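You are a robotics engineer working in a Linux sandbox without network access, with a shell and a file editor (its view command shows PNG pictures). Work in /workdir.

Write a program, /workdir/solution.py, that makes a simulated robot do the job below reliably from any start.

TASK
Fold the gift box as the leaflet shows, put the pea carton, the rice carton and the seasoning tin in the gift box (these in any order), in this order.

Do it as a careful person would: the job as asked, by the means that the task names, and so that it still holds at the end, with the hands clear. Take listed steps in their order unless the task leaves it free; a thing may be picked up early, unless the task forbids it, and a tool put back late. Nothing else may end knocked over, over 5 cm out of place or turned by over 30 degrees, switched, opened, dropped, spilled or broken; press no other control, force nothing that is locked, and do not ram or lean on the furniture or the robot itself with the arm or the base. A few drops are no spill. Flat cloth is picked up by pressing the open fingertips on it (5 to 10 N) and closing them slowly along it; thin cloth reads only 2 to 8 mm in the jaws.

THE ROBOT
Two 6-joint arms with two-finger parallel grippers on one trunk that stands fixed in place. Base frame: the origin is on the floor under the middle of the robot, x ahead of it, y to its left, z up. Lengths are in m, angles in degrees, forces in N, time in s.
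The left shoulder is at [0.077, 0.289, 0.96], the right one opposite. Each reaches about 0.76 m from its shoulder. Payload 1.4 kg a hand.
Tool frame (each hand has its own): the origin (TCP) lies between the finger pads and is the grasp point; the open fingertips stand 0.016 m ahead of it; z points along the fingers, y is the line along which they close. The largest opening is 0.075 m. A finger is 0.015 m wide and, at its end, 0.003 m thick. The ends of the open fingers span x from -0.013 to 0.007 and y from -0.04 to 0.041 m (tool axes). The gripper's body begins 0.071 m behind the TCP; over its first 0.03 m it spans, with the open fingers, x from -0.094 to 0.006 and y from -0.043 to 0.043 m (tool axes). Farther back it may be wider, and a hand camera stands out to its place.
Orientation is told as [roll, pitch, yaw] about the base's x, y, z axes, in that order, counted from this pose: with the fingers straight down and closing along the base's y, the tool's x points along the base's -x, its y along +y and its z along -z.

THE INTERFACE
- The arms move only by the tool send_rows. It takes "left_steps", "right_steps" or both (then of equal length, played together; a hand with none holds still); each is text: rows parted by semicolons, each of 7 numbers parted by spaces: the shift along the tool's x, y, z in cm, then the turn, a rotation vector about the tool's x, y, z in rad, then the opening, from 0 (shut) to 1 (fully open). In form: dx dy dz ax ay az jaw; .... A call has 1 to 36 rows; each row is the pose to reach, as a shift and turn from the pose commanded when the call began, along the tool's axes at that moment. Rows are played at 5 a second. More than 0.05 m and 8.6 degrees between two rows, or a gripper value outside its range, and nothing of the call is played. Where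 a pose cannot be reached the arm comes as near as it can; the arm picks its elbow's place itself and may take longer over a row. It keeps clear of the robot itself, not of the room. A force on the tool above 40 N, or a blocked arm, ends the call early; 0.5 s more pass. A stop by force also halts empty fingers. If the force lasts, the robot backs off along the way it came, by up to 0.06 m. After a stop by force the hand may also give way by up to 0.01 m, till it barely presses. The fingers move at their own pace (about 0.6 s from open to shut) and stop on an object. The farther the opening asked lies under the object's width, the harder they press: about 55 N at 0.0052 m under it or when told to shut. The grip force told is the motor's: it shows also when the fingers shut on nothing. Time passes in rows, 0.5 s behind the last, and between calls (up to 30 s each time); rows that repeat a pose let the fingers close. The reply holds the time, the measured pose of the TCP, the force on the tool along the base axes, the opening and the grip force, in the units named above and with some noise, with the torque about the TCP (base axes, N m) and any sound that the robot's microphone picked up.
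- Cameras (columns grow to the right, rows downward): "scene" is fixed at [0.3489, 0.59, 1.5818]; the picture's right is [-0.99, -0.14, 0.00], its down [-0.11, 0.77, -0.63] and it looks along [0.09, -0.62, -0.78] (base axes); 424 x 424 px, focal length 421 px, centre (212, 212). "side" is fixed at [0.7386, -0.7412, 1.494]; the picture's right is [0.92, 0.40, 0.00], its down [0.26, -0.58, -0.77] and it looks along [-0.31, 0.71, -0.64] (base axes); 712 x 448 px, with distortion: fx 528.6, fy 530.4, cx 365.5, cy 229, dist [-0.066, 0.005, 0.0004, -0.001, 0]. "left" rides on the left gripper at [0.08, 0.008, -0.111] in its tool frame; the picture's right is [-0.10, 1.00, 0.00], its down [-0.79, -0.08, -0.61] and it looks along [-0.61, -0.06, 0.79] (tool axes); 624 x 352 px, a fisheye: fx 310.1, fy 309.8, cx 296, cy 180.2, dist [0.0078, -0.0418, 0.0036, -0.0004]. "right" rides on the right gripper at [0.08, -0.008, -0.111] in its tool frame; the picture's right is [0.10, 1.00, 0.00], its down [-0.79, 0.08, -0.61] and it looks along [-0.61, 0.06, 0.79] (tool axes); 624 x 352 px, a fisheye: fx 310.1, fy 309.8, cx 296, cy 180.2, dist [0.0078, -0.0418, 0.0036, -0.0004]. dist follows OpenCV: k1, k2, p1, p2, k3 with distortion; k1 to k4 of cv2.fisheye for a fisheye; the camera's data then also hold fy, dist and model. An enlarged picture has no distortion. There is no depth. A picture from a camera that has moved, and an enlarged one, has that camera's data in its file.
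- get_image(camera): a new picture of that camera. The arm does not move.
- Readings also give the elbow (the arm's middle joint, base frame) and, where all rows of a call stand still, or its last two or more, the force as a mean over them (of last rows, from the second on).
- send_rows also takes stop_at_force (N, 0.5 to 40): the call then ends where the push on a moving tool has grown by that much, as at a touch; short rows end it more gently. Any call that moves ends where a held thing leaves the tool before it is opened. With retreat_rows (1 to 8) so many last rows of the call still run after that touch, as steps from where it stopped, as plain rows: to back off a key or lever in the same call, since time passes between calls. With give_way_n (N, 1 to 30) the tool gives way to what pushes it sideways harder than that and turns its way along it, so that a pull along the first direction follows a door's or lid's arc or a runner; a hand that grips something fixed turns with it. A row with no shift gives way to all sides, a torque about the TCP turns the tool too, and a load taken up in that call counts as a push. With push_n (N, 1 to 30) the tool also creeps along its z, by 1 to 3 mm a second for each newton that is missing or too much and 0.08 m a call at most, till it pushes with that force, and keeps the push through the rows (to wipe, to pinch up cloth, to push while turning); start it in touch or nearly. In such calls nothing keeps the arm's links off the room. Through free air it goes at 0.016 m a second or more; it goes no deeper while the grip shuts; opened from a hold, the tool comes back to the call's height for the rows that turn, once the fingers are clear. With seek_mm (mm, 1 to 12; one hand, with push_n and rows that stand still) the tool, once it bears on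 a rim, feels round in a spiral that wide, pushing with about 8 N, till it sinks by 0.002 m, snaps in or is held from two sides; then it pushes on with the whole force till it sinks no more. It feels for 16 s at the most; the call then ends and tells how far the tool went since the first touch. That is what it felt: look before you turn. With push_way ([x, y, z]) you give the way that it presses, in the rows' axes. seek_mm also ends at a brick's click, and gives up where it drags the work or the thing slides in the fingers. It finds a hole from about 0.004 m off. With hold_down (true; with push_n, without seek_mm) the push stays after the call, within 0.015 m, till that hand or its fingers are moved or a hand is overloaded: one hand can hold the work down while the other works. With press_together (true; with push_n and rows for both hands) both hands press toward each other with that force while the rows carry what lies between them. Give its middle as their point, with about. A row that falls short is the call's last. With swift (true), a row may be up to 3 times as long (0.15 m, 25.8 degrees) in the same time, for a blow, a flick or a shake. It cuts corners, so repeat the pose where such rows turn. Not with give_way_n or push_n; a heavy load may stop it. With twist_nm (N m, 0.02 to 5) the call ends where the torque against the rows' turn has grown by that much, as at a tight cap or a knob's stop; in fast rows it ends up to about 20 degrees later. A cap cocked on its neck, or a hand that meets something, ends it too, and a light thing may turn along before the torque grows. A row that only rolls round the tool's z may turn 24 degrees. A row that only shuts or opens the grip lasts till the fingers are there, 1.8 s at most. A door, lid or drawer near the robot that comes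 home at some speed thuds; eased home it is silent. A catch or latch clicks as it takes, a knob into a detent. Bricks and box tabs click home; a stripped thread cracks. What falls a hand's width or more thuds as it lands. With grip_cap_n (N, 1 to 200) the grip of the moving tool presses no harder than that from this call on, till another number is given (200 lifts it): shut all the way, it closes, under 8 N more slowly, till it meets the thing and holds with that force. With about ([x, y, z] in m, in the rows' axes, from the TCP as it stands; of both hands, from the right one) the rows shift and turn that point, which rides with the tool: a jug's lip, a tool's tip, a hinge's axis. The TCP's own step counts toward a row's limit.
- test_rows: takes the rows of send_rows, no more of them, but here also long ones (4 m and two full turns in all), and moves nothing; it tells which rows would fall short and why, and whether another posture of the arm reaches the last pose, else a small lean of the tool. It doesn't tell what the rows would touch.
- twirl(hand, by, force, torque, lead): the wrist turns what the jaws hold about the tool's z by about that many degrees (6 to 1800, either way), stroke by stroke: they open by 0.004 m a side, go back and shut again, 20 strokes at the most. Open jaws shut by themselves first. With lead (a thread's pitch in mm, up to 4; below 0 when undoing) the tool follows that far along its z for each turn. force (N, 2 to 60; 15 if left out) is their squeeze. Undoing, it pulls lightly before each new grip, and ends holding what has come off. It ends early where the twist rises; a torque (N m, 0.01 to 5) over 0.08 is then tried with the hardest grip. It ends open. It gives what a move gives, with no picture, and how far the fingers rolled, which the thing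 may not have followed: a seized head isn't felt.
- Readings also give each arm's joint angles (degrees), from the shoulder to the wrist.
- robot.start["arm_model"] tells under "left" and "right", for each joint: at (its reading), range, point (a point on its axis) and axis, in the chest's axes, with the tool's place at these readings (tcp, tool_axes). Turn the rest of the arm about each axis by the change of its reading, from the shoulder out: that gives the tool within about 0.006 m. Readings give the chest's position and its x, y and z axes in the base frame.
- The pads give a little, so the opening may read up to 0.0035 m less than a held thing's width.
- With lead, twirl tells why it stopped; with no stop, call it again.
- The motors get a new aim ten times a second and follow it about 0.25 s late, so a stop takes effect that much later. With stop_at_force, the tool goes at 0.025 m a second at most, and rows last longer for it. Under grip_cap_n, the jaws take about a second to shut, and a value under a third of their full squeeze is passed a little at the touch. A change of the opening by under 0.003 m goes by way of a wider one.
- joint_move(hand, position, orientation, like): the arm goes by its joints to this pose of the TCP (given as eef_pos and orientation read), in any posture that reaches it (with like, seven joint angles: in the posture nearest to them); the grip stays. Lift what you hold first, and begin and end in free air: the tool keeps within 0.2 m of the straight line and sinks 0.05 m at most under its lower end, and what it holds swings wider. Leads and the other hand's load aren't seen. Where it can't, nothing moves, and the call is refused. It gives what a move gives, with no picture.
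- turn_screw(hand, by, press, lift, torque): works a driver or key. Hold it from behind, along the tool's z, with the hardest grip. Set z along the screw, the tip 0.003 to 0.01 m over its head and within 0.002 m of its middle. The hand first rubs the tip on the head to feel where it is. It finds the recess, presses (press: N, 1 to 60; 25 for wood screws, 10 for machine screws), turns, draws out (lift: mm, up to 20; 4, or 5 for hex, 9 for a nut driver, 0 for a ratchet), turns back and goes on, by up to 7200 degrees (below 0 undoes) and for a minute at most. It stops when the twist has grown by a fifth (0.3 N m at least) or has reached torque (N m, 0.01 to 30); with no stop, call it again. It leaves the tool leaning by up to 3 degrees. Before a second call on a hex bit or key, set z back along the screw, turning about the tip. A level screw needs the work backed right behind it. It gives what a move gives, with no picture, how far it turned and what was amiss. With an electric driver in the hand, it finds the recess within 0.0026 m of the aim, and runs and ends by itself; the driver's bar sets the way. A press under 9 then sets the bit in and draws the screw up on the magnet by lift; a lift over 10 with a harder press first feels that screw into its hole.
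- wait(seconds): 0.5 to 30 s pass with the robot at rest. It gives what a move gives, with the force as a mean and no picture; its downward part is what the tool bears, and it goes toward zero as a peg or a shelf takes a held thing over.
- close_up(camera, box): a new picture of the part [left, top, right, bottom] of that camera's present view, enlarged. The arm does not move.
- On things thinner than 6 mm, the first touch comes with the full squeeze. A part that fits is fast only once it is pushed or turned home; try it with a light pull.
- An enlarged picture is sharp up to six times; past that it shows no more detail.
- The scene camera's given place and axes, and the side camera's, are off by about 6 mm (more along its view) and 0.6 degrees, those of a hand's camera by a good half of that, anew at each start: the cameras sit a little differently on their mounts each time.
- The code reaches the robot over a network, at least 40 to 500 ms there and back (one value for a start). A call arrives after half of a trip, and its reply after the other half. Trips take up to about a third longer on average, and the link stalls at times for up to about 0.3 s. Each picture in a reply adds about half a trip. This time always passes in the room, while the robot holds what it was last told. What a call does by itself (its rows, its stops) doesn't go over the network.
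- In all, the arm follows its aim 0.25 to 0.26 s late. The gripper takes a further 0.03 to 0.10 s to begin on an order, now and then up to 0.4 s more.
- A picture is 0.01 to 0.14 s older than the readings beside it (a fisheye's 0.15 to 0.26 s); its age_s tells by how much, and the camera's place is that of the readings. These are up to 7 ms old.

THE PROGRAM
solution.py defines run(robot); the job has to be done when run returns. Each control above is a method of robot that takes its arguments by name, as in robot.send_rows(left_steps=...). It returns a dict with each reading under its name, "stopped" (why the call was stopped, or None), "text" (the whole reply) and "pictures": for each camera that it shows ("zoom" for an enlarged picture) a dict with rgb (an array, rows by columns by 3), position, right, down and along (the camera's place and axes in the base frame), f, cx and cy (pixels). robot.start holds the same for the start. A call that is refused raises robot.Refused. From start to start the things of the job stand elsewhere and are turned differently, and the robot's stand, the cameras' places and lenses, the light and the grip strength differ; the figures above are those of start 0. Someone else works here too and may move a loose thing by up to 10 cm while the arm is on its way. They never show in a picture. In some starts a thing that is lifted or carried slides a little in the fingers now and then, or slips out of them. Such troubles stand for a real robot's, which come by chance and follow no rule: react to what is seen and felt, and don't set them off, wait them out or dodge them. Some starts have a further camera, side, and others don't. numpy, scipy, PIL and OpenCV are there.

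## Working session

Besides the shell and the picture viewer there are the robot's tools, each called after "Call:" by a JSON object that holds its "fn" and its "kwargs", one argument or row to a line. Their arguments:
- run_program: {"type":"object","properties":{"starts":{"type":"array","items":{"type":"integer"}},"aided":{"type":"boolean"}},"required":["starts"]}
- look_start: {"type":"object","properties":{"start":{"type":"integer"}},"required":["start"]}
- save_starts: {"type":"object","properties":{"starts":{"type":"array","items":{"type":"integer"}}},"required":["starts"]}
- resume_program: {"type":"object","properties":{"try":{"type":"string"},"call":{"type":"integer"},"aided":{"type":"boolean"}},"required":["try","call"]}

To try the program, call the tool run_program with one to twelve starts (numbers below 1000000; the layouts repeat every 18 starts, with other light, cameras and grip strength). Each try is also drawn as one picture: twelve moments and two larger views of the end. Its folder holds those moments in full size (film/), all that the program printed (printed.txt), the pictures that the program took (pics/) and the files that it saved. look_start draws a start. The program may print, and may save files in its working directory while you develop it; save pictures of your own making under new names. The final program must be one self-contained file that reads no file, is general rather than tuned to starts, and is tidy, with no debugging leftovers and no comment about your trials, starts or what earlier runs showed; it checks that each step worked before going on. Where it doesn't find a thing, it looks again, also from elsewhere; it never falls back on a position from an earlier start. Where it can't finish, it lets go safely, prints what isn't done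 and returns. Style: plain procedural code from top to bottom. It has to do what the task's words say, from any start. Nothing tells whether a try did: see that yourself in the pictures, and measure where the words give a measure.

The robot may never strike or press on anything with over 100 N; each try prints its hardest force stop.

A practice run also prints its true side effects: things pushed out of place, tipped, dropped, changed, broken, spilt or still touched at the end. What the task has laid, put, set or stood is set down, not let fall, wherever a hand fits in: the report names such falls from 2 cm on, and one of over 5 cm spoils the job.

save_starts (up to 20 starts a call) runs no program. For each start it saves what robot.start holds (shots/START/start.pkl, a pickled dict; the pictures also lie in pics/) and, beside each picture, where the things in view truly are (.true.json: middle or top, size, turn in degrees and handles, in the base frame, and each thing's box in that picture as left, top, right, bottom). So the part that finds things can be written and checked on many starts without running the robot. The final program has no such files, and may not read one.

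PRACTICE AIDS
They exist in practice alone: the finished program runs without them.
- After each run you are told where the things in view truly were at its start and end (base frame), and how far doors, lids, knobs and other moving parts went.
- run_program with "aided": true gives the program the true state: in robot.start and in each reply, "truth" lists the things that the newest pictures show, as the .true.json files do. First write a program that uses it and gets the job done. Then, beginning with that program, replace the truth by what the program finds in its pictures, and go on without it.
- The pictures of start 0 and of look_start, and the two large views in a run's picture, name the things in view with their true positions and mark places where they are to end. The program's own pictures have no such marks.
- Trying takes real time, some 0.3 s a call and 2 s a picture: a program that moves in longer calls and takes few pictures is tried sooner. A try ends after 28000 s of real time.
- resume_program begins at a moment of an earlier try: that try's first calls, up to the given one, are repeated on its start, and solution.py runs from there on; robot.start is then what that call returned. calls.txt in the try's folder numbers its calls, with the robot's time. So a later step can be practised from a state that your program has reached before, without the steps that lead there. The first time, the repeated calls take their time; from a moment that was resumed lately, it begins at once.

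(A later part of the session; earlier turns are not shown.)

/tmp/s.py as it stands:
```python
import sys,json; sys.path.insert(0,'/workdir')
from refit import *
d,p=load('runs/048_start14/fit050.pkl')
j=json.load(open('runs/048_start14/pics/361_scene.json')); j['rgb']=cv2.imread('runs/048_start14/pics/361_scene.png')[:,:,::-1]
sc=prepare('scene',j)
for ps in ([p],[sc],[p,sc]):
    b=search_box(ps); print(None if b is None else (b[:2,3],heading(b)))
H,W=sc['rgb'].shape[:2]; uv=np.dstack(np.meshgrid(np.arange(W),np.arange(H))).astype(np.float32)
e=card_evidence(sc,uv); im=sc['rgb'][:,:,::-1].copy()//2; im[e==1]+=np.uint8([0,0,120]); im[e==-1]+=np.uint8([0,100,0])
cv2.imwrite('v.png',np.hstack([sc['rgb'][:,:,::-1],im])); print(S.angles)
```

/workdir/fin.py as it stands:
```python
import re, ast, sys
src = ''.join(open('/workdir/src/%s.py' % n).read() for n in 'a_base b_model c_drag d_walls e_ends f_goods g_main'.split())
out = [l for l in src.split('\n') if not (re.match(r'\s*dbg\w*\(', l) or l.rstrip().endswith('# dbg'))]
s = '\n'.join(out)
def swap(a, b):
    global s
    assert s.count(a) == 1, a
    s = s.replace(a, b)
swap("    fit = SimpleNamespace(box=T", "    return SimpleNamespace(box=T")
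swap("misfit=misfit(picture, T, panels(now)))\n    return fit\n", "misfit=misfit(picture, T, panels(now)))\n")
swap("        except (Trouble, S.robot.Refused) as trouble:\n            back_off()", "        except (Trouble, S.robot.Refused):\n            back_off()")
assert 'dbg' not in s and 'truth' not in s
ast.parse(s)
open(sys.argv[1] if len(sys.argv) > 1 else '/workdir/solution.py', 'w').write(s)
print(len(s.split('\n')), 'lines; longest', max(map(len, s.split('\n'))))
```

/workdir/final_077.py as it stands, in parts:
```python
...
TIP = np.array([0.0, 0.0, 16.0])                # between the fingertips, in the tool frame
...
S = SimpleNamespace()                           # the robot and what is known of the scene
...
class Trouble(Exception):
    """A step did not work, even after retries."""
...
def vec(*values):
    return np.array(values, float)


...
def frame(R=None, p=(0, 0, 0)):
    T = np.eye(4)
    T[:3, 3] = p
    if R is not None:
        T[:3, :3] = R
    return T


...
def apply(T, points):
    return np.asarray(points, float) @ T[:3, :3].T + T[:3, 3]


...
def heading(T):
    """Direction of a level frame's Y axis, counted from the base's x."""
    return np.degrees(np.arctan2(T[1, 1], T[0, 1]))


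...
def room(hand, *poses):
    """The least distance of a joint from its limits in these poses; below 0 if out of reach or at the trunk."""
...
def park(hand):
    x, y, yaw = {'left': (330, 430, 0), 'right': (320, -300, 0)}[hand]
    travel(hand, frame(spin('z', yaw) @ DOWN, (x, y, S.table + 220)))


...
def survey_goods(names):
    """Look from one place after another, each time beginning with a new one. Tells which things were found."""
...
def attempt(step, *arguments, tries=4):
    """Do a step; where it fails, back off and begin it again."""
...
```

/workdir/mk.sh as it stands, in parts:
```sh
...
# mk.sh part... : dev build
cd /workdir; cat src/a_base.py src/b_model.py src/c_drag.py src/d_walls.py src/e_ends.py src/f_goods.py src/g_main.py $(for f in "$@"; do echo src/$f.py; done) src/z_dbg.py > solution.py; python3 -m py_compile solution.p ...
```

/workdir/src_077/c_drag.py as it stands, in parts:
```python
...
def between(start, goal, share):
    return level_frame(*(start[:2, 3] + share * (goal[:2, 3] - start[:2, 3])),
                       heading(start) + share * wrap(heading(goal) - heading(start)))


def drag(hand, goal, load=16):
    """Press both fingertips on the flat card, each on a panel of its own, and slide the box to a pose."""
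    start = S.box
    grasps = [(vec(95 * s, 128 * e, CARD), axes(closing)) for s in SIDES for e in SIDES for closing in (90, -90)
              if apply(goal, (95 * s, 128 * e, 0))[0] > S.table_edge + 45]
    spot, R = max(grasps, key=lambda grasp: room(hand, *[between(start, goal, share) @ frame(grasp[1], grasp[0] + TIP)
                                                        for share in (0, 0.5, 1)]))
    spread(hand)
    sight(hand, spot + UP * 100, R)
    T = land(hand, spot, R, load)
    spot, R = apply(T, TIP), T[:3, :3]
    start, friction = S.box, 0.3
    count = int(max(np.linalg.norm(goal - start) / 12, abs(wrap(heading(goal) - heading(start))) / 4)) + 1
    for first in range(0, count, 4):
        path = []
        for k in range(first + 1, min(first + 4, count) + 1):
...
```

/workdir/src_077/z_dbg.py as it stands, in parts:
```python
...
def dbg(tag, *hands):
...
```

View /tmp/d124.png

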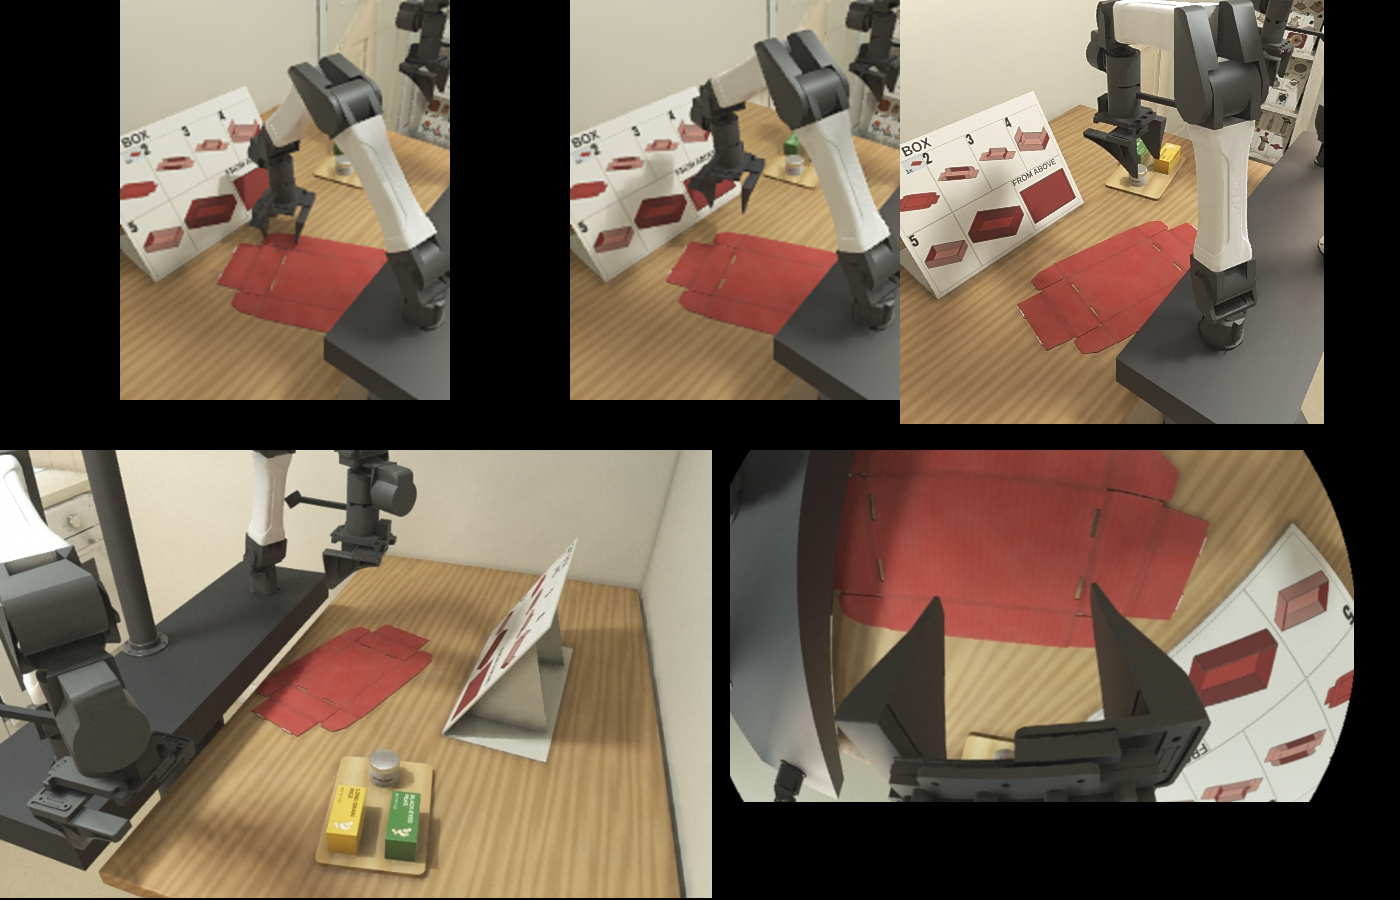

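```bash
cd /workdir && python3 - <<'EOF'
def swap(f,a,b):
    s=open(f).read(); assert s.count(a)==1,a; open(f,'w').write(s.replace(a,b))
swap('src/c_drag.py',"""    start = S.box
    grasps = [(vec(95 * s""","""    def merit(spot, R):
        \"\"\"A corner that has some way to go turns the blank even where one fingertip slips.\"\"\"
        space = room(hand, *[between(S.box, goal, share) @ frame(R, spot + TIP) for share in (0, 0.5, 1)])
        return space > 8 and np.linalg.norm(apply(goal, spot) - apply(S.box, spot)) > 30, space

    grasps = [(vec(95 * s""")
swap('src/c_drag.py',"""    spot, R = max(grasps, key=lambda grasp: room(hand, *[between(start, goal, share) @ frame(grasp[1], grasp[0] + TIP)
                                                        for share in (0, 0.5, 1)]))
""","""    spot, R = max(grasps, key=lambda grasp: merit(*grasp))
    dbg('corner %s merit %s from %s h%.0f to %s' % (spot[:2], merit(spot, R), S.box[:2, 3], heading(S.box), goal[:2, 3]))
""")
EOF
cat > src/x11.py <<'EOF'


def fold_box():
    attempt(survey_table)
    survey_goods(GOODS)
    park('right')
    attempt(raise_wall, 1, 156)
    raise Trouble('probe ends here')
EOF
./mk.sh x11
```

```text
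(no output)
```

Call:
{"fn": "run_program", "kwargs": {
  "starts": [124,88,87,90,121,84,83],
  "aided": true
}}

```text
start 124: the program ran to its end; ended at 112 s after 83 calls; force stops 0; side effects: none; picture: runs/079_start124/film.png
truly, at the start (base frame, m): gift box middle [0.3, 0.203, 0.741], turned -109.0 degrees; pea carton middle [0.536, -0.197, 0.772], turned -79.0 degrees; gift box inside top [0.304, 0.201, 0.743], turned -109.0 degrees; rice carton middle [0.453, -0.212, 0.772], turned -79.0 degrees; seasoning tin middle [0.474, -0.091, 0.772], turned -169.0 degrees; gift box back wall middle [0.391, 0.171, 0.741], turned to 0.0 degrees (shut 90.0, open 0.0); gift box right outer wall middle [0.254, 0.071, 0.741], turned to 0.0 degrees (shut 90.0, open 0.0); gift box right back ear middle [0.343, 0.039, 0.741], turned to 0.0 degrees (shut 90.0, open 0.0); gift box right wall top middle [0.244, 0.042, 0.741], turned to 0.0 degrees (shut 90.0, open 0.0); gift box front wall middle [0.21, 0.234, 0.741], turned to 0.0 degrees (shut 90.0, open 0.0); gift box right front ear middle [0.165, 0.101, 0.741], turned to 0.0 degrees (shut 90.0, open 0.0); gift box right inner wall middle [0.234, 0.015, 0.741], turned to 0.0 degrees (shut 90.0, open 0.0); gift box left outer wall middle [0.347, 0.335, 0.741], turned to 0.0 degrees (shut 90.0, open 0.0); gift box left back ear middle [0.436, 0.304, 0.741], turned to 0.0 degrees (shut 90.0, open 0.0); gift box left wall top middle [0.357, 0.363, 0.741], turned to 0.0 degrees (shut 90.0, open 0.0); gift box left front ear middle [0.258, 0.367, 0.741], turned to 0.0 degrees (shut 90.0, open 0.0)
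truly, at the end (base frame, m): gift box middle [0.313, 0.29, 0.742], turned -175.0 degrees; pea carton middle [0.536, -0.197, 0.772], turned -79.0 degrees; gift box inside top [0.314, 0.286, 0.743], turned -175.0 degrees; rice carton middle [0.453, -0.212, 0.772], turned -79.0 degrees; seasoning tin middle [0.474, -0.091, 0.772], turned -169.0 degrees; gift box front wall middle [0.305, 0.385, 0.742], turned to 1.1 degrees (shut 90.0, open 0.0); gift box left front ear middle [0.445, 0.396, 0.743], turned to 1.0 degrees (shut 90.0, open 0.0); gift box left outer wall middle [0.453, 0.302, 0.742], turned to 0.0 degrees (shut 90.0, open 0.0); gift box right front ear middle [0.165, 0.372, 0.742], turned to 0.5 degrees (shut 90.0, open 0.0); gift box back wall middle [0.319, 0.221, 0.768], turned to 89.6 degrees (shut 90.0, open 0.0); gift box left wall top middle [0.482, 0.305, 0.742], turned to -0.0 degrees (shut 90.0, open 0.0); gift box left inner wall middle [0.512, 0.307, 0.742], turned to -0.0 degrees (shut 90.0, open 0.0); gift box right outer wall middle [0.174, 0.278, 0.742], turned to 0.4 degrees (shut 90.0, open 0.0); maple board middle [0.486, -0.157, 0.745], turned -169.0 degrees; gift box left back ear middle [0.457, 0.219, 0.767], turned to -27.1 degrees (shut 90.0, open 0.0); gift box right wall top middle [0.144, 0.275, 0.742], turned to 0.0 degrees (shut 90.0, open 0.0)
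truly, parts that move: gift box back wall turns from 90 (shut) to 0 (open) degrees: 0 at the start, -0.1 to 154.8 on the way, 89.6 at the end; gift box right outer wall turns from 90 (shut) to 0 (open) degrees: 0 at the start, 0 to 0.4 on the way, 0.4 at the end; gift box right back ear turns from 90 (shut) to 0 (open) degrees: 0 at the start, -52.9 to 0.2 on the way, -27 at the end; gift box right wall top turns from 90 (shut) to 0 (open) degrees: 0 at the start, 0 to 0 on the way, 0 at the end; gift box front wall turns from 90 (shut) to 0 (open) degrees: 0 at the start, 0 to 1.7 on the way, 1.1 at the end; gift box right front ear turns from 90 (shut) to 0 (open) degrees: 0 at the start, 0 to 0.5 on the way, 0.5 at the end; gift box right inner wall turns from 90 (shut) to 0 (open) degrees: 0 at the start, 0 to 0 on the way, 0 at the end; gift box left outer wall turns from 90 (shut) to 0 (open) degrees: 0 at the start, 0 to 0.3 on the way, 0 at the end
Stopped: probe ends here. Not done: the folding of the box, the pea carton, the rice carton, the seasoning tin.

start 88: the program ran to its end; ended at 138 s after 104 calls; force stops 0; side effects: none; picture: runs/079_start88/film.png
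truly, at the start (base frame, m): gift box middle [0.3, 0.203, 0.741], turned -109.0 degrees; pea carton middle [0.536, -0.197, 0.772], turned -79.0 degrees; gift box inside top [0.304, 0.201, 0.743], turned -109.0 degrees; rice carton middle [0.453, -0.213, 0.772], turned -79.0 degrees; seasoning tin middle [0.473, -0.091, 0.772], turned -169.0 degrees; gift box right outer wall middle [0.254, 0.07, 0.741], turned to 0.0 degrees (shut 90.0, open 0.0); gift box back wall middle [0.391, 0.171, 0.741], turned to 0.0 degrees (shut 90.0, open 0.0); gift box right back ear middle [0.343, 0.039, 0.741], turned to 0.0 degrees (shut 90.0, open 0.0); gift box right wall top middle [0.244, 0.042, 0.741], turned to 0.0 degrees (shut 90.0, open 0.0); gift box front wall middle [0.21, 0.234, 0.741], turned to 0.0 degrees (shut 90.0, open 0.0); gift box right inner wall middle [0.234, 0.015, 0.741], turned to 0.0 degrees (shut 90.0, open 0.0); gift box right front ear middle [0.165, 0.101, 0.741], turned to 0.0 degrees (shut 90.0, open 0.0); gift box left outer wall middle [0.347, 0.335, 0.741], turned to 0.0 degrees (shut 90.0, open 0.0); gift box left back ear middle [0.436, 0.304, 0.741], turned to 0.0 degrees (shut 90.0, open 0.0); gift box left wall top middle [0.357, 0.363, 0.741], turned to 0.0 degrees (shut 90.0, open 0.0); gift box left front ear middle [0.258, 0.367, 0.741], turned to 0.0 degrees (shut 90.0, open 0.0)
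truly, at the end (base frame, m): gift box middle [0.3, 0.297, 0.741], turned -173.0 degrees; pea carton middle [0.536, -0.197, 0.772], turned -79.0 degrees; gift box inside top [0.301, 0.293, 0.743], turned -173.0 degrees; rice carton middle [0.453, -0.213, 0.772], turned -79.0 degrees; seasoning tin middle [0.473, -0.091, 0.772], turned -169.0 degrees; gift box front wall middle [0.289, 0.392, 0.742], turned to 1.1 degrees (shut 90.0, open 0.0); gift box left front ear middle [0.429, 0.407, 0.743], turned to 1.1 degrees (shut 90.0, open 0.0); gift box left outer wall middle [0.439, 0.313, 0.742], turned to 0.3 degrees (shut 90.0, open 0.0); gift box back wall middle [0.308, 0.228, 0.768], turned to 89.2 degrees (shut 90.0, open 0.0); gift box left wall top middle [0.469, 0.316, 0.742], turned to -0.0 degrees (shut 90.0, open 0.0); gift box right front ear middle [0.15, 0.374, 0.742], turned to 0.3 degrees (shut 90.0, open 0.0); gift box left inner wall middle [0.498, 0.32, 0.742], turned to -0.0 degrees (shut 90.0, open 0.0); gift box left back ear middle [0.446, 0.23, 0.767], turned to -26.6 degrees (shut 90.0, open 0.0); maple board middle [0.486, -0.158, 0.745], turned -169.0 degrees; gift box right outer wall middle [0.161, 0.281, 0.742], turned to 0.2 degrees (shut 90.0, open 0.0); gift box right wall top middle [0.132, 0.277, 0.742], turned to 0.0 degrees (shut 90.0, open 0.0)
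truly, parts that move: gift box right outer wall turns from 90 (shut) to 0 (open) degrees: 0 at the start, -0.1 to 0.4 on the way, 0.2 at the end; gift box back wall turns from 90 (shut) to 0 (open) degrees: 0 at the start, -0.2 to 154.5 on the way, 89.2 at the end; gift box right back ear turns from 90 (shut) to 0 (open) degrees: 0 at the start, -51.9 to 0 on the way, -26.6 at the end; gift box right wall top turns from 90 (shut) to 0 (open) degrees: 0 at the start, 0 to 0 on the way, 0 at the end; gift box front wall turns from 90 (shut) to 0 (open) degrees: 0 at the start, 0 to 1.7 on the way, 1.1 at the end; gift box right inner wall turns from 90 (shut) to 0 (open) degrees: 0 at the start, 0 to 0 on the way, 0 at the end; gift box right front ear turns from 90 (shut) to 0 (open) degrees: 0 at the start, 0 to 0.3 on the way, 0.3 at the end; gift box left outer wall turns from 90 (shut) to 0 (open) degrees: 0 at the start, 0 to 0.6 on the way, 0.3 at the end
Stopped: probe ends here. Not done: the folding of the box, the pea carton, the rice carton, the seasoning tin.

start 87: the program ran to its end; ended at 153 s after 102 calls; force stops 0; side effects: none; picture: runs/079_start87/film.png
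truly, at the start (base frame, m): gift box middle [0.433, 0.376, 0.741], turned -113.0 degrees; pea carton middle [0.482, -0.123, 0.772], turned -132.0 degrees; gift box inside top [0.436, 0.375, 0.743], turned -113.0 degrees; rice carton middle [0.42, -0.067, 0.772], turned -132.0 degrees; seasoning tin middle [0.528, -0.008, 0.772], turned 138.0 degrees; gift box right front ear middle [0.29, 0.285, 0.741], turned to 0.0 degrees (shut 90.0, open 0.0); gift box right outer wall middle [0.377, 0.248, 0.741], turned to 0.0 degrees (shut 90.0, open 0.0); gift box right wall top middle [0.365, 0.221, 0.741], turned to 0.0 degrees (shut 90.0, open 0.0); gift box right inner wall middle [0.354, 0.194, 0.741], turned to 0.0 degrees (shut 90.0, open 0.0); gift box front wall middle [0.345, 0.415, 0.741], turned to 0.0 degrees (shut 90.0, open 0.0); gift box right back ear middle [0.463, 0.21, 0.741], turned to 0.0 degrees (shut 90.0, open 0.0); gift box back wall middle [0.521, 0.338, 0.741], turned to 0.0 degrees (shut 90.0, open 0.0); gift box left front ear middle [0.402, 0.543, 0.741], turned to 0.0 degrees (shut 90.0, open 0.0); gift box left outer wall middle [0.488, 0.505, 0.741], turned to 0.0 degrees (shut 90.0, open 0.0); maple board middle [0.483, -0.059, 0.745], turned 138.0 degrees; gift box left wall top middle [0.5, 0.532, 0.741], turned to 0.0 degrees (shut 90.0, open 0.0)
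truly, at the end (base frame, m): gift box middle [0.325, 0.276, 0.741], turned -167.0 degrees; pea carton middle [0.482, -0.123, 0.772], turned -132.0 degrees; gift box inside top [0.326, 0.272, 0.743], turned -167.0 degrees; rice carton middle [0.42, -0.067, 0.772], turned -132.0 degrees; seasoning tin middle [0.528, -0.008, 0.772], turned 138.0 degrees; gift box front wall middle [0.304, 0.37, 0.742], turned to 1.2 degrees (shut 90.0, open 0.0); gift box left front ear middle [0.441, 0.399, 0.743], turned to 0.9 degrees (shut 90.0, open 0.0); gift box left outer wall middle [0.461, 0.307, 0.742], turned to 0.0 degrees (shut 90.0, open 0.0); gift box right front ear middle [0.167, 0.337, 0.742], turned to 0.1 degrees (shut 90.0, open 0.0); gift box back wall middle [0.34, 0.209, 0.768], turned to 90.9 degrees (shut 90.0, open 0.0); gift box left wall top middle [0.49, 0.314, 0.742], turned to 0.1 degrees (shut 90.0, open 0.0); gift box left inner wall middle [0.519, 0.32, 0.742], turned to -0.1 degrees (shut 90.0, open 0.0); gift box left back ear middle [0.476, 0.223, 0.767], turned to -32.6 degrees (shut 90.0, open 0.0); gift box right outer wall middle [0.188, 0.245, 0.741], turned to -1.3 degrees (shut 90.0, open 0.0); gift box right wall top middle [0.159, 0.239, 0.74], turned to -0.1 degrees (shut 90.0, open 0.0); gift box right back ear middle [0.211, 0.163, 0.767], turned to -32.4 degrees (shut 90.0, open 0.0)
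truly, parts that move: gift box right front ear turns from 90 (shut) to 0 (open) degrees: 0 at the start, 0 to 0.6 on the way, 0.1 at the end; gift box right outer wall turns from 90 (shut) to 0 (open) degrees: 0 at the start, -1.9 to 0.1 on the way, -1.3 at the end; gift box right wall top turns from 90 (shut) to 0 (open) degrees: 0 at the start, -0.2 to 0 on the way, -0.1 at the end; gift box right inner wall turns from 90 (shut) to 0 (open) degrees: 0 at the start, 0 to 0 on the way, -0 at the end; gift box front wall turns from 90 (shut) to 0 (open) degrees: 0 at the start, 0 to 1.2 on the way, 1.2 at the end; gift box right back ear turns from 90 (shut) to 0 (open) degrees: 0 at the start, -62.1 to 1.2 on the way, -32.4 at the end; gift box back wall turns from 90 (shut) to 0 (open) degrees: 0 at the start, 0 to 157.6 on the way, 90.9 at the end; gift box left front ear turns from 90 (shut) to 0 (open) degrees: 0 at the start, -0.1 to 1 on the way, 0.9 at the end
Stopped: probe ends here. Not done: the folding of the box, the pea carton, the rice carton, the seasoning tin.

start 90: the program ran to its end; ended at 153 s after 101 calls; force stops 0; side effects: none; picture: runs/079_start90/film.png
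truly, at the start (base frame, m): gift box middle [0.394, 0.172, 0.741], turned 131.0 degrees; pea carton middle [0.487, -0.289, 0.772], turned -124.0 degrees; gift box inside top [0.391, 0.169, 0.743], turned 131.0 degrees; rice carton middle [0.418, -0.242, 0.772], turned -124.0 degrees; seasoning tin middle [0.518, -0.17, 0.772], turned 146.0 degrees; gift box back wall middle [0.322, 0.109, 0.741], turned to 0.0 degrees (shut 90.0, open 0.0); gift box right back ear middle [0.231, 0.216, 0.741], turned to 0.0 degrees (shut 90.0, open 0.0); gift box left back ear middle [0.416, 0.004, 0.741], turned to 0.0 degrees (shut 90.0, open 0.0); gift box right outer wall middle [0.302, 0.277, 0.741], turned to 0.0 degrees (shut 90.0, open 0.0); gift box left outer wall middle [0.486, 0.066, 0.741], turned to 0.0 degrees (shut 90.0, open 0.0); gift box right wall top middle [0.283, 0.3, 0.741], turned to 0.0 degrees (shut 90.0, open 0.0); gift box front wall middle [0.466, 0.235, 0.741], turned to 0.0 degrees (shut 90.0, open 0.0); gift box left wall top middle [0.506, 0.044, 0.741], turned to 0.0 degrees (shut 90.0, open 0.0); gift box right inner wall middle [0.263, 0.322, 0.741], turned to 0.0 degrees (shut 90.0, open 0.0); gift box left inner wall middle [0.525, 0.022, 0.741], turned to 0.0 degrees (shut 90.0, open 0.0); gift box right front ear middle [0.373, 0.34, 0.741], turned to 0.0 degrees (shut 90.0, open 0.0)
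truly, at the end (base frame, m): gift box middle [0.334, 0.307, 0.741], turned 176.0 degrees; pea carton middle [0.487, -0.289, 0.772], turned -124.0 degrees; gift box inside top [0.334, 0.303, 0.743], turned 176.0 degrees; rice carton middle [0.418, -0.242, 0.772], turned -124.0 degrees; seasoning tin middle [0.518, -0.17, 0.772], turned 146.0 degrees; gift box front wall middle [0.34, 0.403, 0.742], turned to 0.2 degrees (shut 90.0, open 0.0); gift box right front ear middle [0.2, 0.411, 0.742], turned to 0.5 degrees (shut 90.0, open 0.0); gift box left front ear middle [0.481, 0.392, 0.742], turned to 0.1 degrees (shut 90.0, open 0.0); gift box back wall middle [0.329, 0.238, 0.768], turned to 89.8 degrees (shut 90.0, open 0.0); maple board middle [0.479, -0.226, 0.745], turned 146.0 degrees; gift box right outer wall middle [0.194, 0.317, 0.742], turned to 0.0 degrees (shut 90.0, open 0.0); gift box left outer wall middle [0.473, 0.298, 0.742], turned to 0.0 degrees (shut 90.0, open 0.0); gift box right wall top middle [0.164, 0.319, 0.742], turned to -0.2 degrees (shut 90.0, open 0.0); gift box left wall top middle [0.503, 0.296, 0.742], turned to 0.3 degrees (shut 90.0, open 0.0); gift box right back ear middle [0.192, 0.233, 0.767], turned to -28.8 degrees (shut 90.0, open 0.0); gift box right inner wall middle [0.135, 0.321, 0.741], turned to -0.1 degrees (shut 90.0, open 0.0)
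truly, parts that move: gift box back wall turns from 90 (shut) to 0 (open) degrees: 0 at the start, 0 to 155.8 on the way, 89.8 at the end; gift box right back ear turns from 90 (shut) to 0 (open) degrees: 0 at the start, -56.3 to 0.6 on the way, -28.8 at the end; gift box left back ear turns from 90 (shut) to 0 (open) degrees: 0 at the start, -56.3 to 0.3 on the way, -28.7 at the end; gift box right outer wall turns from 90 (shut) to 0 (open) degrees: 0 at the start, 0 to 0.2 on the way, 0 at the end; gift box left outer wall turns from 90 (shut) to 0 (open) degrees: 0 at the start, 0 to 0.3 on the way, 0 at the end; gift box right wall top turns from 90 (shut) to 0 (open) degrees: 0 at the start, -0.2 to 0 on the way, -0.2 at the end; gift box front wall turns from 90 (shut) to 0 (open) degrees: 0 at the start, 0 to 0.2 on the way, 0.2 at the end; gift box left wall top turns from 90 (shut) to 0 (open) degrees: 0 at the start, 0 to 0.4 on the way, 0.3 at the end
Stopped: probe ends here. Not done: the folding of the box, the pea carton, the rice carton, the seasoning tin.

start 121: the program ran to its end; ended at 205 s after 118 calls; force stops 0; side effects: none; picture: runs/079_start121/film.png
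truly, at the start (base frame, m): gift box middle [0.354, 0.178, 0.741], turned -82.0 degrees; pea carton middle [0.576, -0.327, 0.772], turned -66.0 degrees; gift box inside top [0.358, 0.178, 0.743], turned -82.0 degrees; rice carton middle [0.5, -0.362, 0.772], turned -66.0 degrees; seasoning tin middle [0.49, -0.239, 0.772], turned -156.0 degrees; gift box right front ear middle [0.28, 0.025, 0.741], turned to 0.0 degrees (shut 90.0, open 0.0); gift box front wall middle [0.26, 0.165, 0.741], turned to 0.0 degrees (shut 90.0, open 0.0); gift box right outer wall middle [0.374, 0.039, 0.741], turned to 0.0 degrees (shut 90.0, open 0.0); gift box right wall top middle [0.378, 0.009, 0.741], turned to 0.0 degrees (shut 90.0, open 0.0); gift box right inner wall middle [0.382, -0.02, 0.741], turned to 0.0 degrees (shut 90.0, open 0.0); gift box right back ear middle [0.467, 0.051, 0.741], turned to 0.0 degrees (shut 90.0, open 0.0); gift box back wall middle [0.449, 0.191, 0.741], turned to 0.0 degrees (shut 90.0, open 0.0); gift box left front ear middle [0.242, 0.304, 0.741], turned to 0.0 degrees (shut 90.0, open 0.0); gift box left outer wall middle [0.335, 0.316, 0.741], turned to 0.0 degrees (shut 90.0, open 0.0); gift box left wall top middle [0.331, 0.346, 0.741], turned to 0.0 degrees (shut 90.0, open 0.0); gift box left back ear middle [0.429, 0.33, 0.741], turned to 0.0 degrees (shut 90.0, open 0.0)
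truly, at the end (base frame, m): gift box middle [0.326, 0.315, 0.741], turned -5.0 degrees; pea carton middle [0.576, -0.327, 0.772], turned -66.0 degrees; gift box inside top [0.326, 0.319, 0.743], turned -5.0 degrees; rice carton middle [0.5, -0.362, 0.772], turned -66.0 degrees; seasoning tin middle [0.49, -0.239, 0.772], turned -156.0 degrees; gift box back wall middle [0.334, 0.41, 0.742], turned to 1.0 degrees (shut 90.0, open 0.0); gift box left back ear middle [0.194, 0.421, 0.742], turned to 0.3 degrees (shut 90.0, open 0.0); gift box right back ear middle [0.474, 0.397, 0.742], turned to 0.4 degrees (shut 90.0, open 0.0); gift box front wall middle [0.32, 0.246, 0.768], turned to 88.8 degrees (shut 90.0, open 0.0); gift box left outer wall middle [0.186, 0.327, 0.741], turned to -1.7 degrees (shut 90.0, open 0.0); gift box right outer wall middle [0.465, 0.303, 0.742], turned to 0.1 degrees (shut 90.0, open 0.0); maple board middle [0.518, -0.301, 0.745], turned -156.0 degrees; gift box left wall top middle [0.157, 0.329, 0.74], turned to -0.2 degrees (shut 90.0, open 0.0); gift box right wall top middle [0.495, 0.301, 0.742], turned to 0.0 degrees (shut 90.0, open 0.0); gift box left front ear middle [0.181, 0.245, 0.767], turned to -23.8 degrees (shut 90.0, open 0.0); gift box right front ear middle [0.457, 0.222, 0.767], turned to -23.8 degrees (shut 90.0, open 0.0)
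truly, parts that move: gift box right front ear turns from 90 (shut) to 0 (open) degrees: 0 at the start, -46.6 to 0.2 on the way, -23.8 at the end; gift box front wall turns from 90 (shut) to 0 (open) degrees: 0 at the start, 0 to 153 on the way, 88.8 at the end; gift box right outer wall turns from 90 (shut) to 0 (open) degrees: 0 at the start, 0 to 0.7 on the way, 0.1 at the end; gift box right wall top turns from 90 (shut) to 0 (open) degrees: 0 at the start, 0 to 0 on the way, 0 at the end; gift box right inner wall turns from 90 (shut) to 0 (open) degrees: 0 at the start, 0 to 0 on the way, -0 at the end; gift box right back ear turns from 90 (shut) to 0 (open) degrees: 0 at the start, -0.1 to 1.4 on the way, 0.4 at the end; gift box back wall turns from 90 (shut) to 0 (open) degrees: 0 at the start, -0.1 to 1 on the way, 1 at the end; gift box left front ear turns from 90 (shut) to 0 (open) degrees: 0 at the start, -46.6 to 0 on the way, -23.8 at the end
Stopped: probe ends here. Not done: the folding of the box, the pea carton, the rice carton, the seasoning tin.

start 84: the program ran to its end; ended at 164 s after 110 calls; force stops 0; side effects: none; picture: runs/079_start84/film.png
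truly, at the start (base frame, m): gift box middle [0.493, 0.263, 0.741], turned -70.0 degrees; pea carton middle [0.513, -0.199, 0.772], turned -61.0 degrees; gift box inside top [0.497, 0.265, 0.743], turned -70.0 degrees; rice carton middle [0.44, -0.24, 0.772], turned -61.0 degrees; seasoning tin middle [0.42, -0.118, 0.772], turned -151.0 degrees; gift box front wall middle [0.403, 0.231, 0.741], turned to 0.0 degrees (shut 90.0, open 0.0); gift box right front ear middle [0.451, 0.099, 0.741], turned to 0.0 degrees (shut 90.0, open 0.0); gift box right outer wall middle [0.54, 0.131, 0.741], turned to 0.0 degrees (shut 90.0, open 0.0); gift box left front ear middle [0.357, 0.364, 0.741], turned to 0.0 degrees (shut 90.0, open 0.0); gift box right wall top middle [0.55, 0.103, 0.741], turned to 0.0 degrees (shut 90.0, open 0.0); gift box right inner wall middle [0.56, 0.076, 0.741], turned to 0.0 degrees (shut 90.0, open 0.0); gift box left outer wall middle [0.446, 0.395, 0.741], turned to 0.0 degrees (shut 90.0, open 0.0); gift box left wall top middle [0.436, 0.423, 0.741], turned to 0.0 degrees (shut 90.0, open 0.0); gift box back wall middle [0.583, 0.295, 0.741], turned to 0.0 degrees (shut 90.0, open 0.0); gift box right back ear middle [0.629, 0.163, 0.741], turned to 0.0 degrees (shut 90.0, open 0.0); maple board middle [0.453, -0.178, 0.745], turned -151.0 degrees
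truly, at the end (base frame, m): gift box middle [0.354, 0.305, 0.742], turned -5.0 degrees; pea carton middle [0.513, -0.199, 0.772], turned -61.0 degrees; gift box inside top [0.354, 0.309, 0.743], turned -5.0 degrees; rice carton middle [0.44, -0.24, 0.772], turned -61.0 degrees; seasoning tin middle [0.42, -0.118, 0.772], turned -151.0 degrees; gift box back wall middle [0.361, 0.401, 0.742], turned to 0.2 degrees (shut 90.0, open 0.0); gift box left back ear middle [0.221, 0.411, 0.742], turned to -0.0 degrees (shut 90.0, open 0.0); gift box left outer wall middle [0.214, 0.317, 0.741], turned to -1.7 degrees (shut 90.0, open 0.0); gift box front wall middle [0.348, 0.236, 0.768], turned to 89.4 degrees (shut 90.0, open 0.0); maple board middle [0.453, -0.178, 0.745], turned -151.0 degrees; gift box right back ear middle [0.502, 0.388, 0.742], turned to 0.2 degrees (shut 90.0, open 0.0); gift box left wall top middle [0.184, 0.319, 0.74], turned to -0.0 degrees (shut 90.0, open 0.0); gift box left inner wall middle [0.155, 0.322, 0.739], turned to -0.0 degrees (shut 90.0, open 0.0); gift box left front ear middle [0.211, 0.231, 0.767], turned to -31.6 degrees (shut 90.0, open 0.0); gift box right outer wall middle [0.493, 0.294, 0.742], turned to -0.0 degrees (shut 90.0, open 0.0); gift box right wall top middle [0.523, 0.292, 0.741], turned to 0.0 degrees (shut 90.0, open 0.0)
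truly, parts that move: gift box front wall turns from 90 (shut) to 0 (open) degrees: 0 at the start, 0 to 157.4 on the way, 89.4 at the end; gift box right front ear turns from 90 (shut) to 0 (open) degrees: 0 at the start, -61.4 to 0.5 on the way, -31.6 at the end; gift box right outer wall turns from 90 (shut) to 0 (open) degrees: 0 at the start, 0 to 0.7 on the way, -0 at the end; gift box left front ear turns from 90 (shut) to 0 (open) degrees: 0 at the start, -61.4 to 0 on the way, -31.6 at the end; gift box right wall top turns from 90 (shut) to 0 (open) degrees: 0 at the start, 0 to 0.2 on the way, 0 at the end; gift box right inner wall turns from 90 (shut) to 0 (open) degrees: 0 at the start, 0 to 0 on the way, -0 at the end; gift box left outer wall turns from 90 (shut) to 0 (open) degrees: 0 at the start, -1.9 to 0 on the way, -1.7 at the end; gift box left wall top turns from 90 (shut) to 0 (open) degrees: 0 at the start, 0 to 0 on the way, -0 at the end
Stopped: probe ends here. Not done: the folding of the box, the pea carton, the rice carton, the seasoning tin.

start 83: the program ran to its end; ended at 140 s after 83 calls; force stops 0; side effects: none; picture: runs/079_start83/film.png
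truly, at the start (base frame, m): gift box middle [0.455, 0.202, 0.741], turned -99.0 degrees; pea carton middle [0.445, -0.312, 0.772], turned 178.0 degrees; gift box inside top [0.459, 0.201, 0.743], turned -99.0 degrees; rice carton middle [0.448, -0.228, 0.772], turned 178.0 degrees; seasoning tin middle [0.563, -0.274, 0.772], turned 88.0 degrees; gift box right front ear middle [0.34, 0.077, 0.741], turned to 0.0 degrees (shut 90.0, open 0.0); gift box front wall middle [0.36, 0.216, 0.741], turned to 0.0 degrees (shut 90.0, open 0.0); gift box right outer wall middle [0.433, 0.064, 0.741], turned to 0.0 degrees (shut 90.0, open 0.0); gift box right wall top middle [0.429, 0.034, 0.741], turned to 0.0 degrees (shut 90.0, open 0.0); gift box right inner wall middle [0.424, 0.005, 0.741], turned to 0.0 degrees (shut 90.0, open 0.0); gift box right back ear middle [0.527, 0.049, 0.741], turned to 0.0 degrees (shut 90.0, open 0.0); gift box back wall middle [0.549, 0.187, 0.741], turned to 0.0 degrees (shut 90.0, open 0.0); gift box left front ear middle [0.383, 0.355, 0.741], turned to 0.0 degrees (shut 90.0, open 0.0); gift box left outer wall middle [0.476, 0.34, 0.741], turned to 0.0 degrees (shut 90.0, open 0.0); gift box left wall top middle [0.48, 0.37, 0.741], turned to 0.0 degrees (shut 90.0, open 0.0); gift box left inner wall middle [0.485, 0.399, 0.741], turned to 0.0 degrees (shut 90.0, open 0.0)
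truly, at the end (base frame, m): gift box middle [0.328, 0.284, 0.741], turned -168.0 degrees; pea carton middle [0.445, -0.312, 0.772], turned 178.0 degrees; gift box inside top [0.329, 0.28, 0.743], turned -168.0 degrees; rice carton middle [0.448, -0.228, 0.772], turned 178.0 degrees; seasoning tin middle [0.563, -0.274, 0.772], turned 88.0 degrees; gift box front wall middle [0.308, 0.377, 0.742], turned to 0.7 degrees (shut 90.0, open 0.0); gift box left front ear middle [0.446, 0.405, 0.742], turned to 0.2 degrees (shut 90.0, open 0.0); maple board middle [0.495, -0.272, 0.745], turned 88.0 degrees; gift box right front ear middle [0.171, 0.347, 0.742], turned to 0.0 degrees (shut 90.0, open 0.0); gift box left outer wall middle [0.465, 0.313, 0.742], turned to 0.1 degrees (shut 90.0, open 0.0); gift box back wall middle [0.343, 0.216, 0.768], turned to 89.6 degrees (shut 90.0, open 0.0); gift box left wall top middle [0.494, 0.319, 0.742], turned to -0.0 degrees (shut 90.0, open 0.0); gift box left inner wall middle [0.523, 0.325, 0.742], turned to -0.0 degrees (shut 90.0, open 0.0); gift box right outer wall middle [0.191, 0.255, 0.741], turned to -1.8 degrees (shut 90.0, open 0.0); gift box left back ear middle [0.479, 0.228, 0.767], turned to -31.9 degrees (shut 90.0, open 0.0); gift box right wall top middle [0.162, 0.248, 0.74], turned to -0.1 degrees (shut 90.0, open 0.0)
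truly, parts that move: gift box right front ear turns from 90 (shut) to 0 (open) degrees: 0 at the start, 0 to 0.2 on the way, 0 at the end; gift box front wall turns from 90 (shut) to 0 (open) degrees: 0 at the start, 0 to 0.7 on the way, 0.7 at the end; gift box right outer wall turns from 90 (shut) to 0 (open) degrees: 0 at the start, -1.9 to 0.1 on the way, -1.8 at the end; gift box right wall top turns from 90 (shut) to 0 (open) degrees: 0 at the start, -0.1 to 0 on the way, -0.1 at the end; gift box right inner wall turns from 90 (shut) to 0 (open) degrees: 0 at the start, 0 to 0 on the way, -0 at the end; gift box right back ear turns from 90 (shut) to 0 (open) degrees: 0 at the start, -60.9 to 0.7 on the way, -31.9 at the end; gift box back wall turns from 90 (shut) to 0 (open) degrees: 0 at the start, 0 to 157.2 on the way, 89.6 at the end; gift box left front ear turns from 90 (shut) to 0 (open) degrees: 0 at the start, -0.1 to 0.2 on the way, 0.2 at the end
Stopped: probe ends here. Not done: the folding of the box, the pea carton, the rice carton, the seasoning tin.
```

```bash
cd /workdir && cp final_077.py solution.py; for r in runs/079_start*; do echo "== $r"; grep -E "corner|pinch|TROUBLE|held|!!|refused" $r/log.txt | sed -E 's/\| l tip.*\| box/box/' | cut -c1-130; done
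```

```text
== runs/079_start121
  20 corner [  95. -128.] merit (np.True_, np.float64(28.29122616628223)) from [353.9 186. ] h99 to [330. 305.]
  58 corner [  95. -128.] merit (np.True_, np.float64(42.74647189266517)) from [291.  369.7] h130 to [330. 305.]
  88 corner [ -95. -128.] merit (np.True_, np.float64(32.5904190445256)) from [302.2 336.8] h162 to [330. 305.]
 128 pinch box [327, 306, 741] h-4 t0 
 152 pinch box [327, 303, 741] h-4 t0 w+=8
 186 held box [326, 324, 741] h-3 t0 e+-=-47 e++=-47 E-=-2 w+=153
== runs/079_start124
  13 corner [ 95. 128.] merit (np.True_, np.float64(42.4104147341865)) from [301.6 211.1] h69 to [315. 305.]
  37 corner [-95. 128.] merit (np.True_, np.float64(36.06608822151844)) from [295.8 277.4] h17 to [315. 305.]
  69 pinch box [317, 289, 741] h5 t0 
  97 held box [325, 296, 741] h3 t0 e+-=-53 e++=-53 w+=155
== runs/079_start83
  19 corner [-95. 128.] merit (np.True_, np.float64(19.981441887425802)) from [453.9 199.9] h81 to [330. 305.]
  50 corner [ 95. 128.] merit (np.True_, np.float64(36.57262733603528)) from [353.2 279.2] h16 to [330. 305.]
  89 pinch box [325, 278, 741] h12 t0 
 121 held box [328, 285, 741] h12 t0 e+-=-61 e++=-61 E-=-2 w+=157
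== runs/079_start84
  15 corner [ -95. -128.] merit (np.True_, np.float64(21.67548015197957)) from [492.9 262. ] h110 to [345. 305.]
  43 corner [  95. -128.] merit (np.True_, np.float64(11.491082370585502)) from [406.9 329.9] h152 to [345. 305.]
  62 corner [ -95. -128.] merit (np.True_, np.float64(32.57703865607105)) from [342.3 329.5] h164 to [345. 305.]
  96 pinch box [350, 303, 741] h-4 t0 
 116 pinch box [351, 298, 741] h-5 t0 w+=12
 148 held box [352, 309, 741] h-3 t0 e+-=-61 e++=-61 E-=-2 w+=157
== runs/079_start87
  16 corner [-95. 128.] merit (np.True_, np.float64(19.991654572191635)) from [438.1 368.7] h63 to [330. 305.]
  46 corner [-95. 128.] merit (np.True_, np.float64(24.960808296906862)) from [390.6 287.7] h27 to [330. 305.]
  70 corner [ 95. 128.] merit (np.True_, np.float64(35.03097720380737)) from [362.7 285. ] h14 to [330. 305.]
 106 pinch box [323, 281, 741] h12 t0 
 136 held box [328, 283, 741] h12 t0 e+-=-62 e++=-62 E-=-2 w+=158
== runs/079_start88
  14 corner [ 95. 128.] merit (np.True_, np.float64(42.46186081456878)) from [301.3 210.1] h69 to [315. 305.]
  40 corner [-95. 128.] merit (np.True_, np.float64(19.676627677259646)) from [278.  208.6] h35 to [315. 305.]
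  61 corner [ 95. 128.] merit (np.False_, np.float64(45.294956797539015)) from [311.  274.8] h10 to [315. 305.]
  93 pinch box [306, 294, 741] h7 t0 
 122 held box [313, 303, 741] h5 t0 e+-=-52 e++=-52 w+=154
== runs/079_start90
  16 corner [ -95. -128.] merit (np.True_, np.float64(25.359125274314636)) from [391.  177.1] h133 to [330. 305.]
  44 corner [  95. -128.] merit (np.True_, np.float64(28.386516582219997)) from [376.4 329.2] h156 to [330. 305.]
  70 corner [ -95. -128.] merit (np.True_, np.float64(35.99658576102563)) from [308.7 336.8] h168 to [330. 305.]
 105 pinch box [328, 303, 741] h-4 t0 
 136 held box [328, 312, 741] h-3 t0 e+-=-56 e++=-56 w+=156
```

```bash
cd /workdir && python3 fin.py && cp solution.py final_080.py && cp -r src src_080 && md5sum solution.py && diff final_077.py final_080.py; python3 -m pyflakes solution.py 2>/dev/null | head
```

```text
1483 lines; longest 122
5882c6e66a05cca3a9b2d155ae7559c1  solution.py
676c676,680
<     start = S.box
---
>     def merit(spot, R):
>         """A corner that has some way to go turns the blank even where one fingertip slips."""
>         space = room(hand, *[between(S.box, goal, share) @ frame(R, spot + TIP) for share in (0, 0.5, 1)])
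>         return space > 8 and np.linalg.norm(apply(goal, spot) - apply(S.box, spot)) > 30, space
> 
679,680c683
<     spot, R = max(grasps, key=lambda grasp: room(hand, *[between(start, goal, share) @ frame(grasp[1], grasp[0] + TIP)
<                                                         for share in (0, 0.5, 1)]))
---
>     spot, R = max(grasps, key=lambda grasp: merit(*grasp))
787,788c790,791
<     for e in SIDES:
<         S.angles['ear', s, e] = np.interp(peak, [140, 153], [0, -20])
---
>     for e in SIDES:     # the ears of a wall bent far over meet the end flaps and give way outward
>         S.angles['ear', s, e] = np.interp(peak, [140, 153], [0, -28])
929,930c932,935
<     guesses = [{}] + [{ear: angle} for ear in ears for angle in (75, 0) if abs(angle - S.angles[ear]) > 30]
<     loose = {**{ear: 6 for ear in ears if S.angles[ear] < 80}, **{('wall', s): 2 for s in SIDES}}
---
>     out = [ear for ear in ears if S.angles[ear] < 80]
>     guesses = [{}] + [{ear: angle} for ear in ears for angle in ((75, 0, -20, -42) if ear in out else (0,))
>                       if abs(angle - S.angles[ear]) > 10]
>     loose = {**dict.fromkeys(out, 6), **{('wall', s): 2 for s in SIDES}}
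945c950
<     move(hand, pose(hand, spot + UP * 35, R(first)), jaw=50)
---
>     move(hand, pose(hand, spot + UP * 35, R(first)), jaw=65)
```

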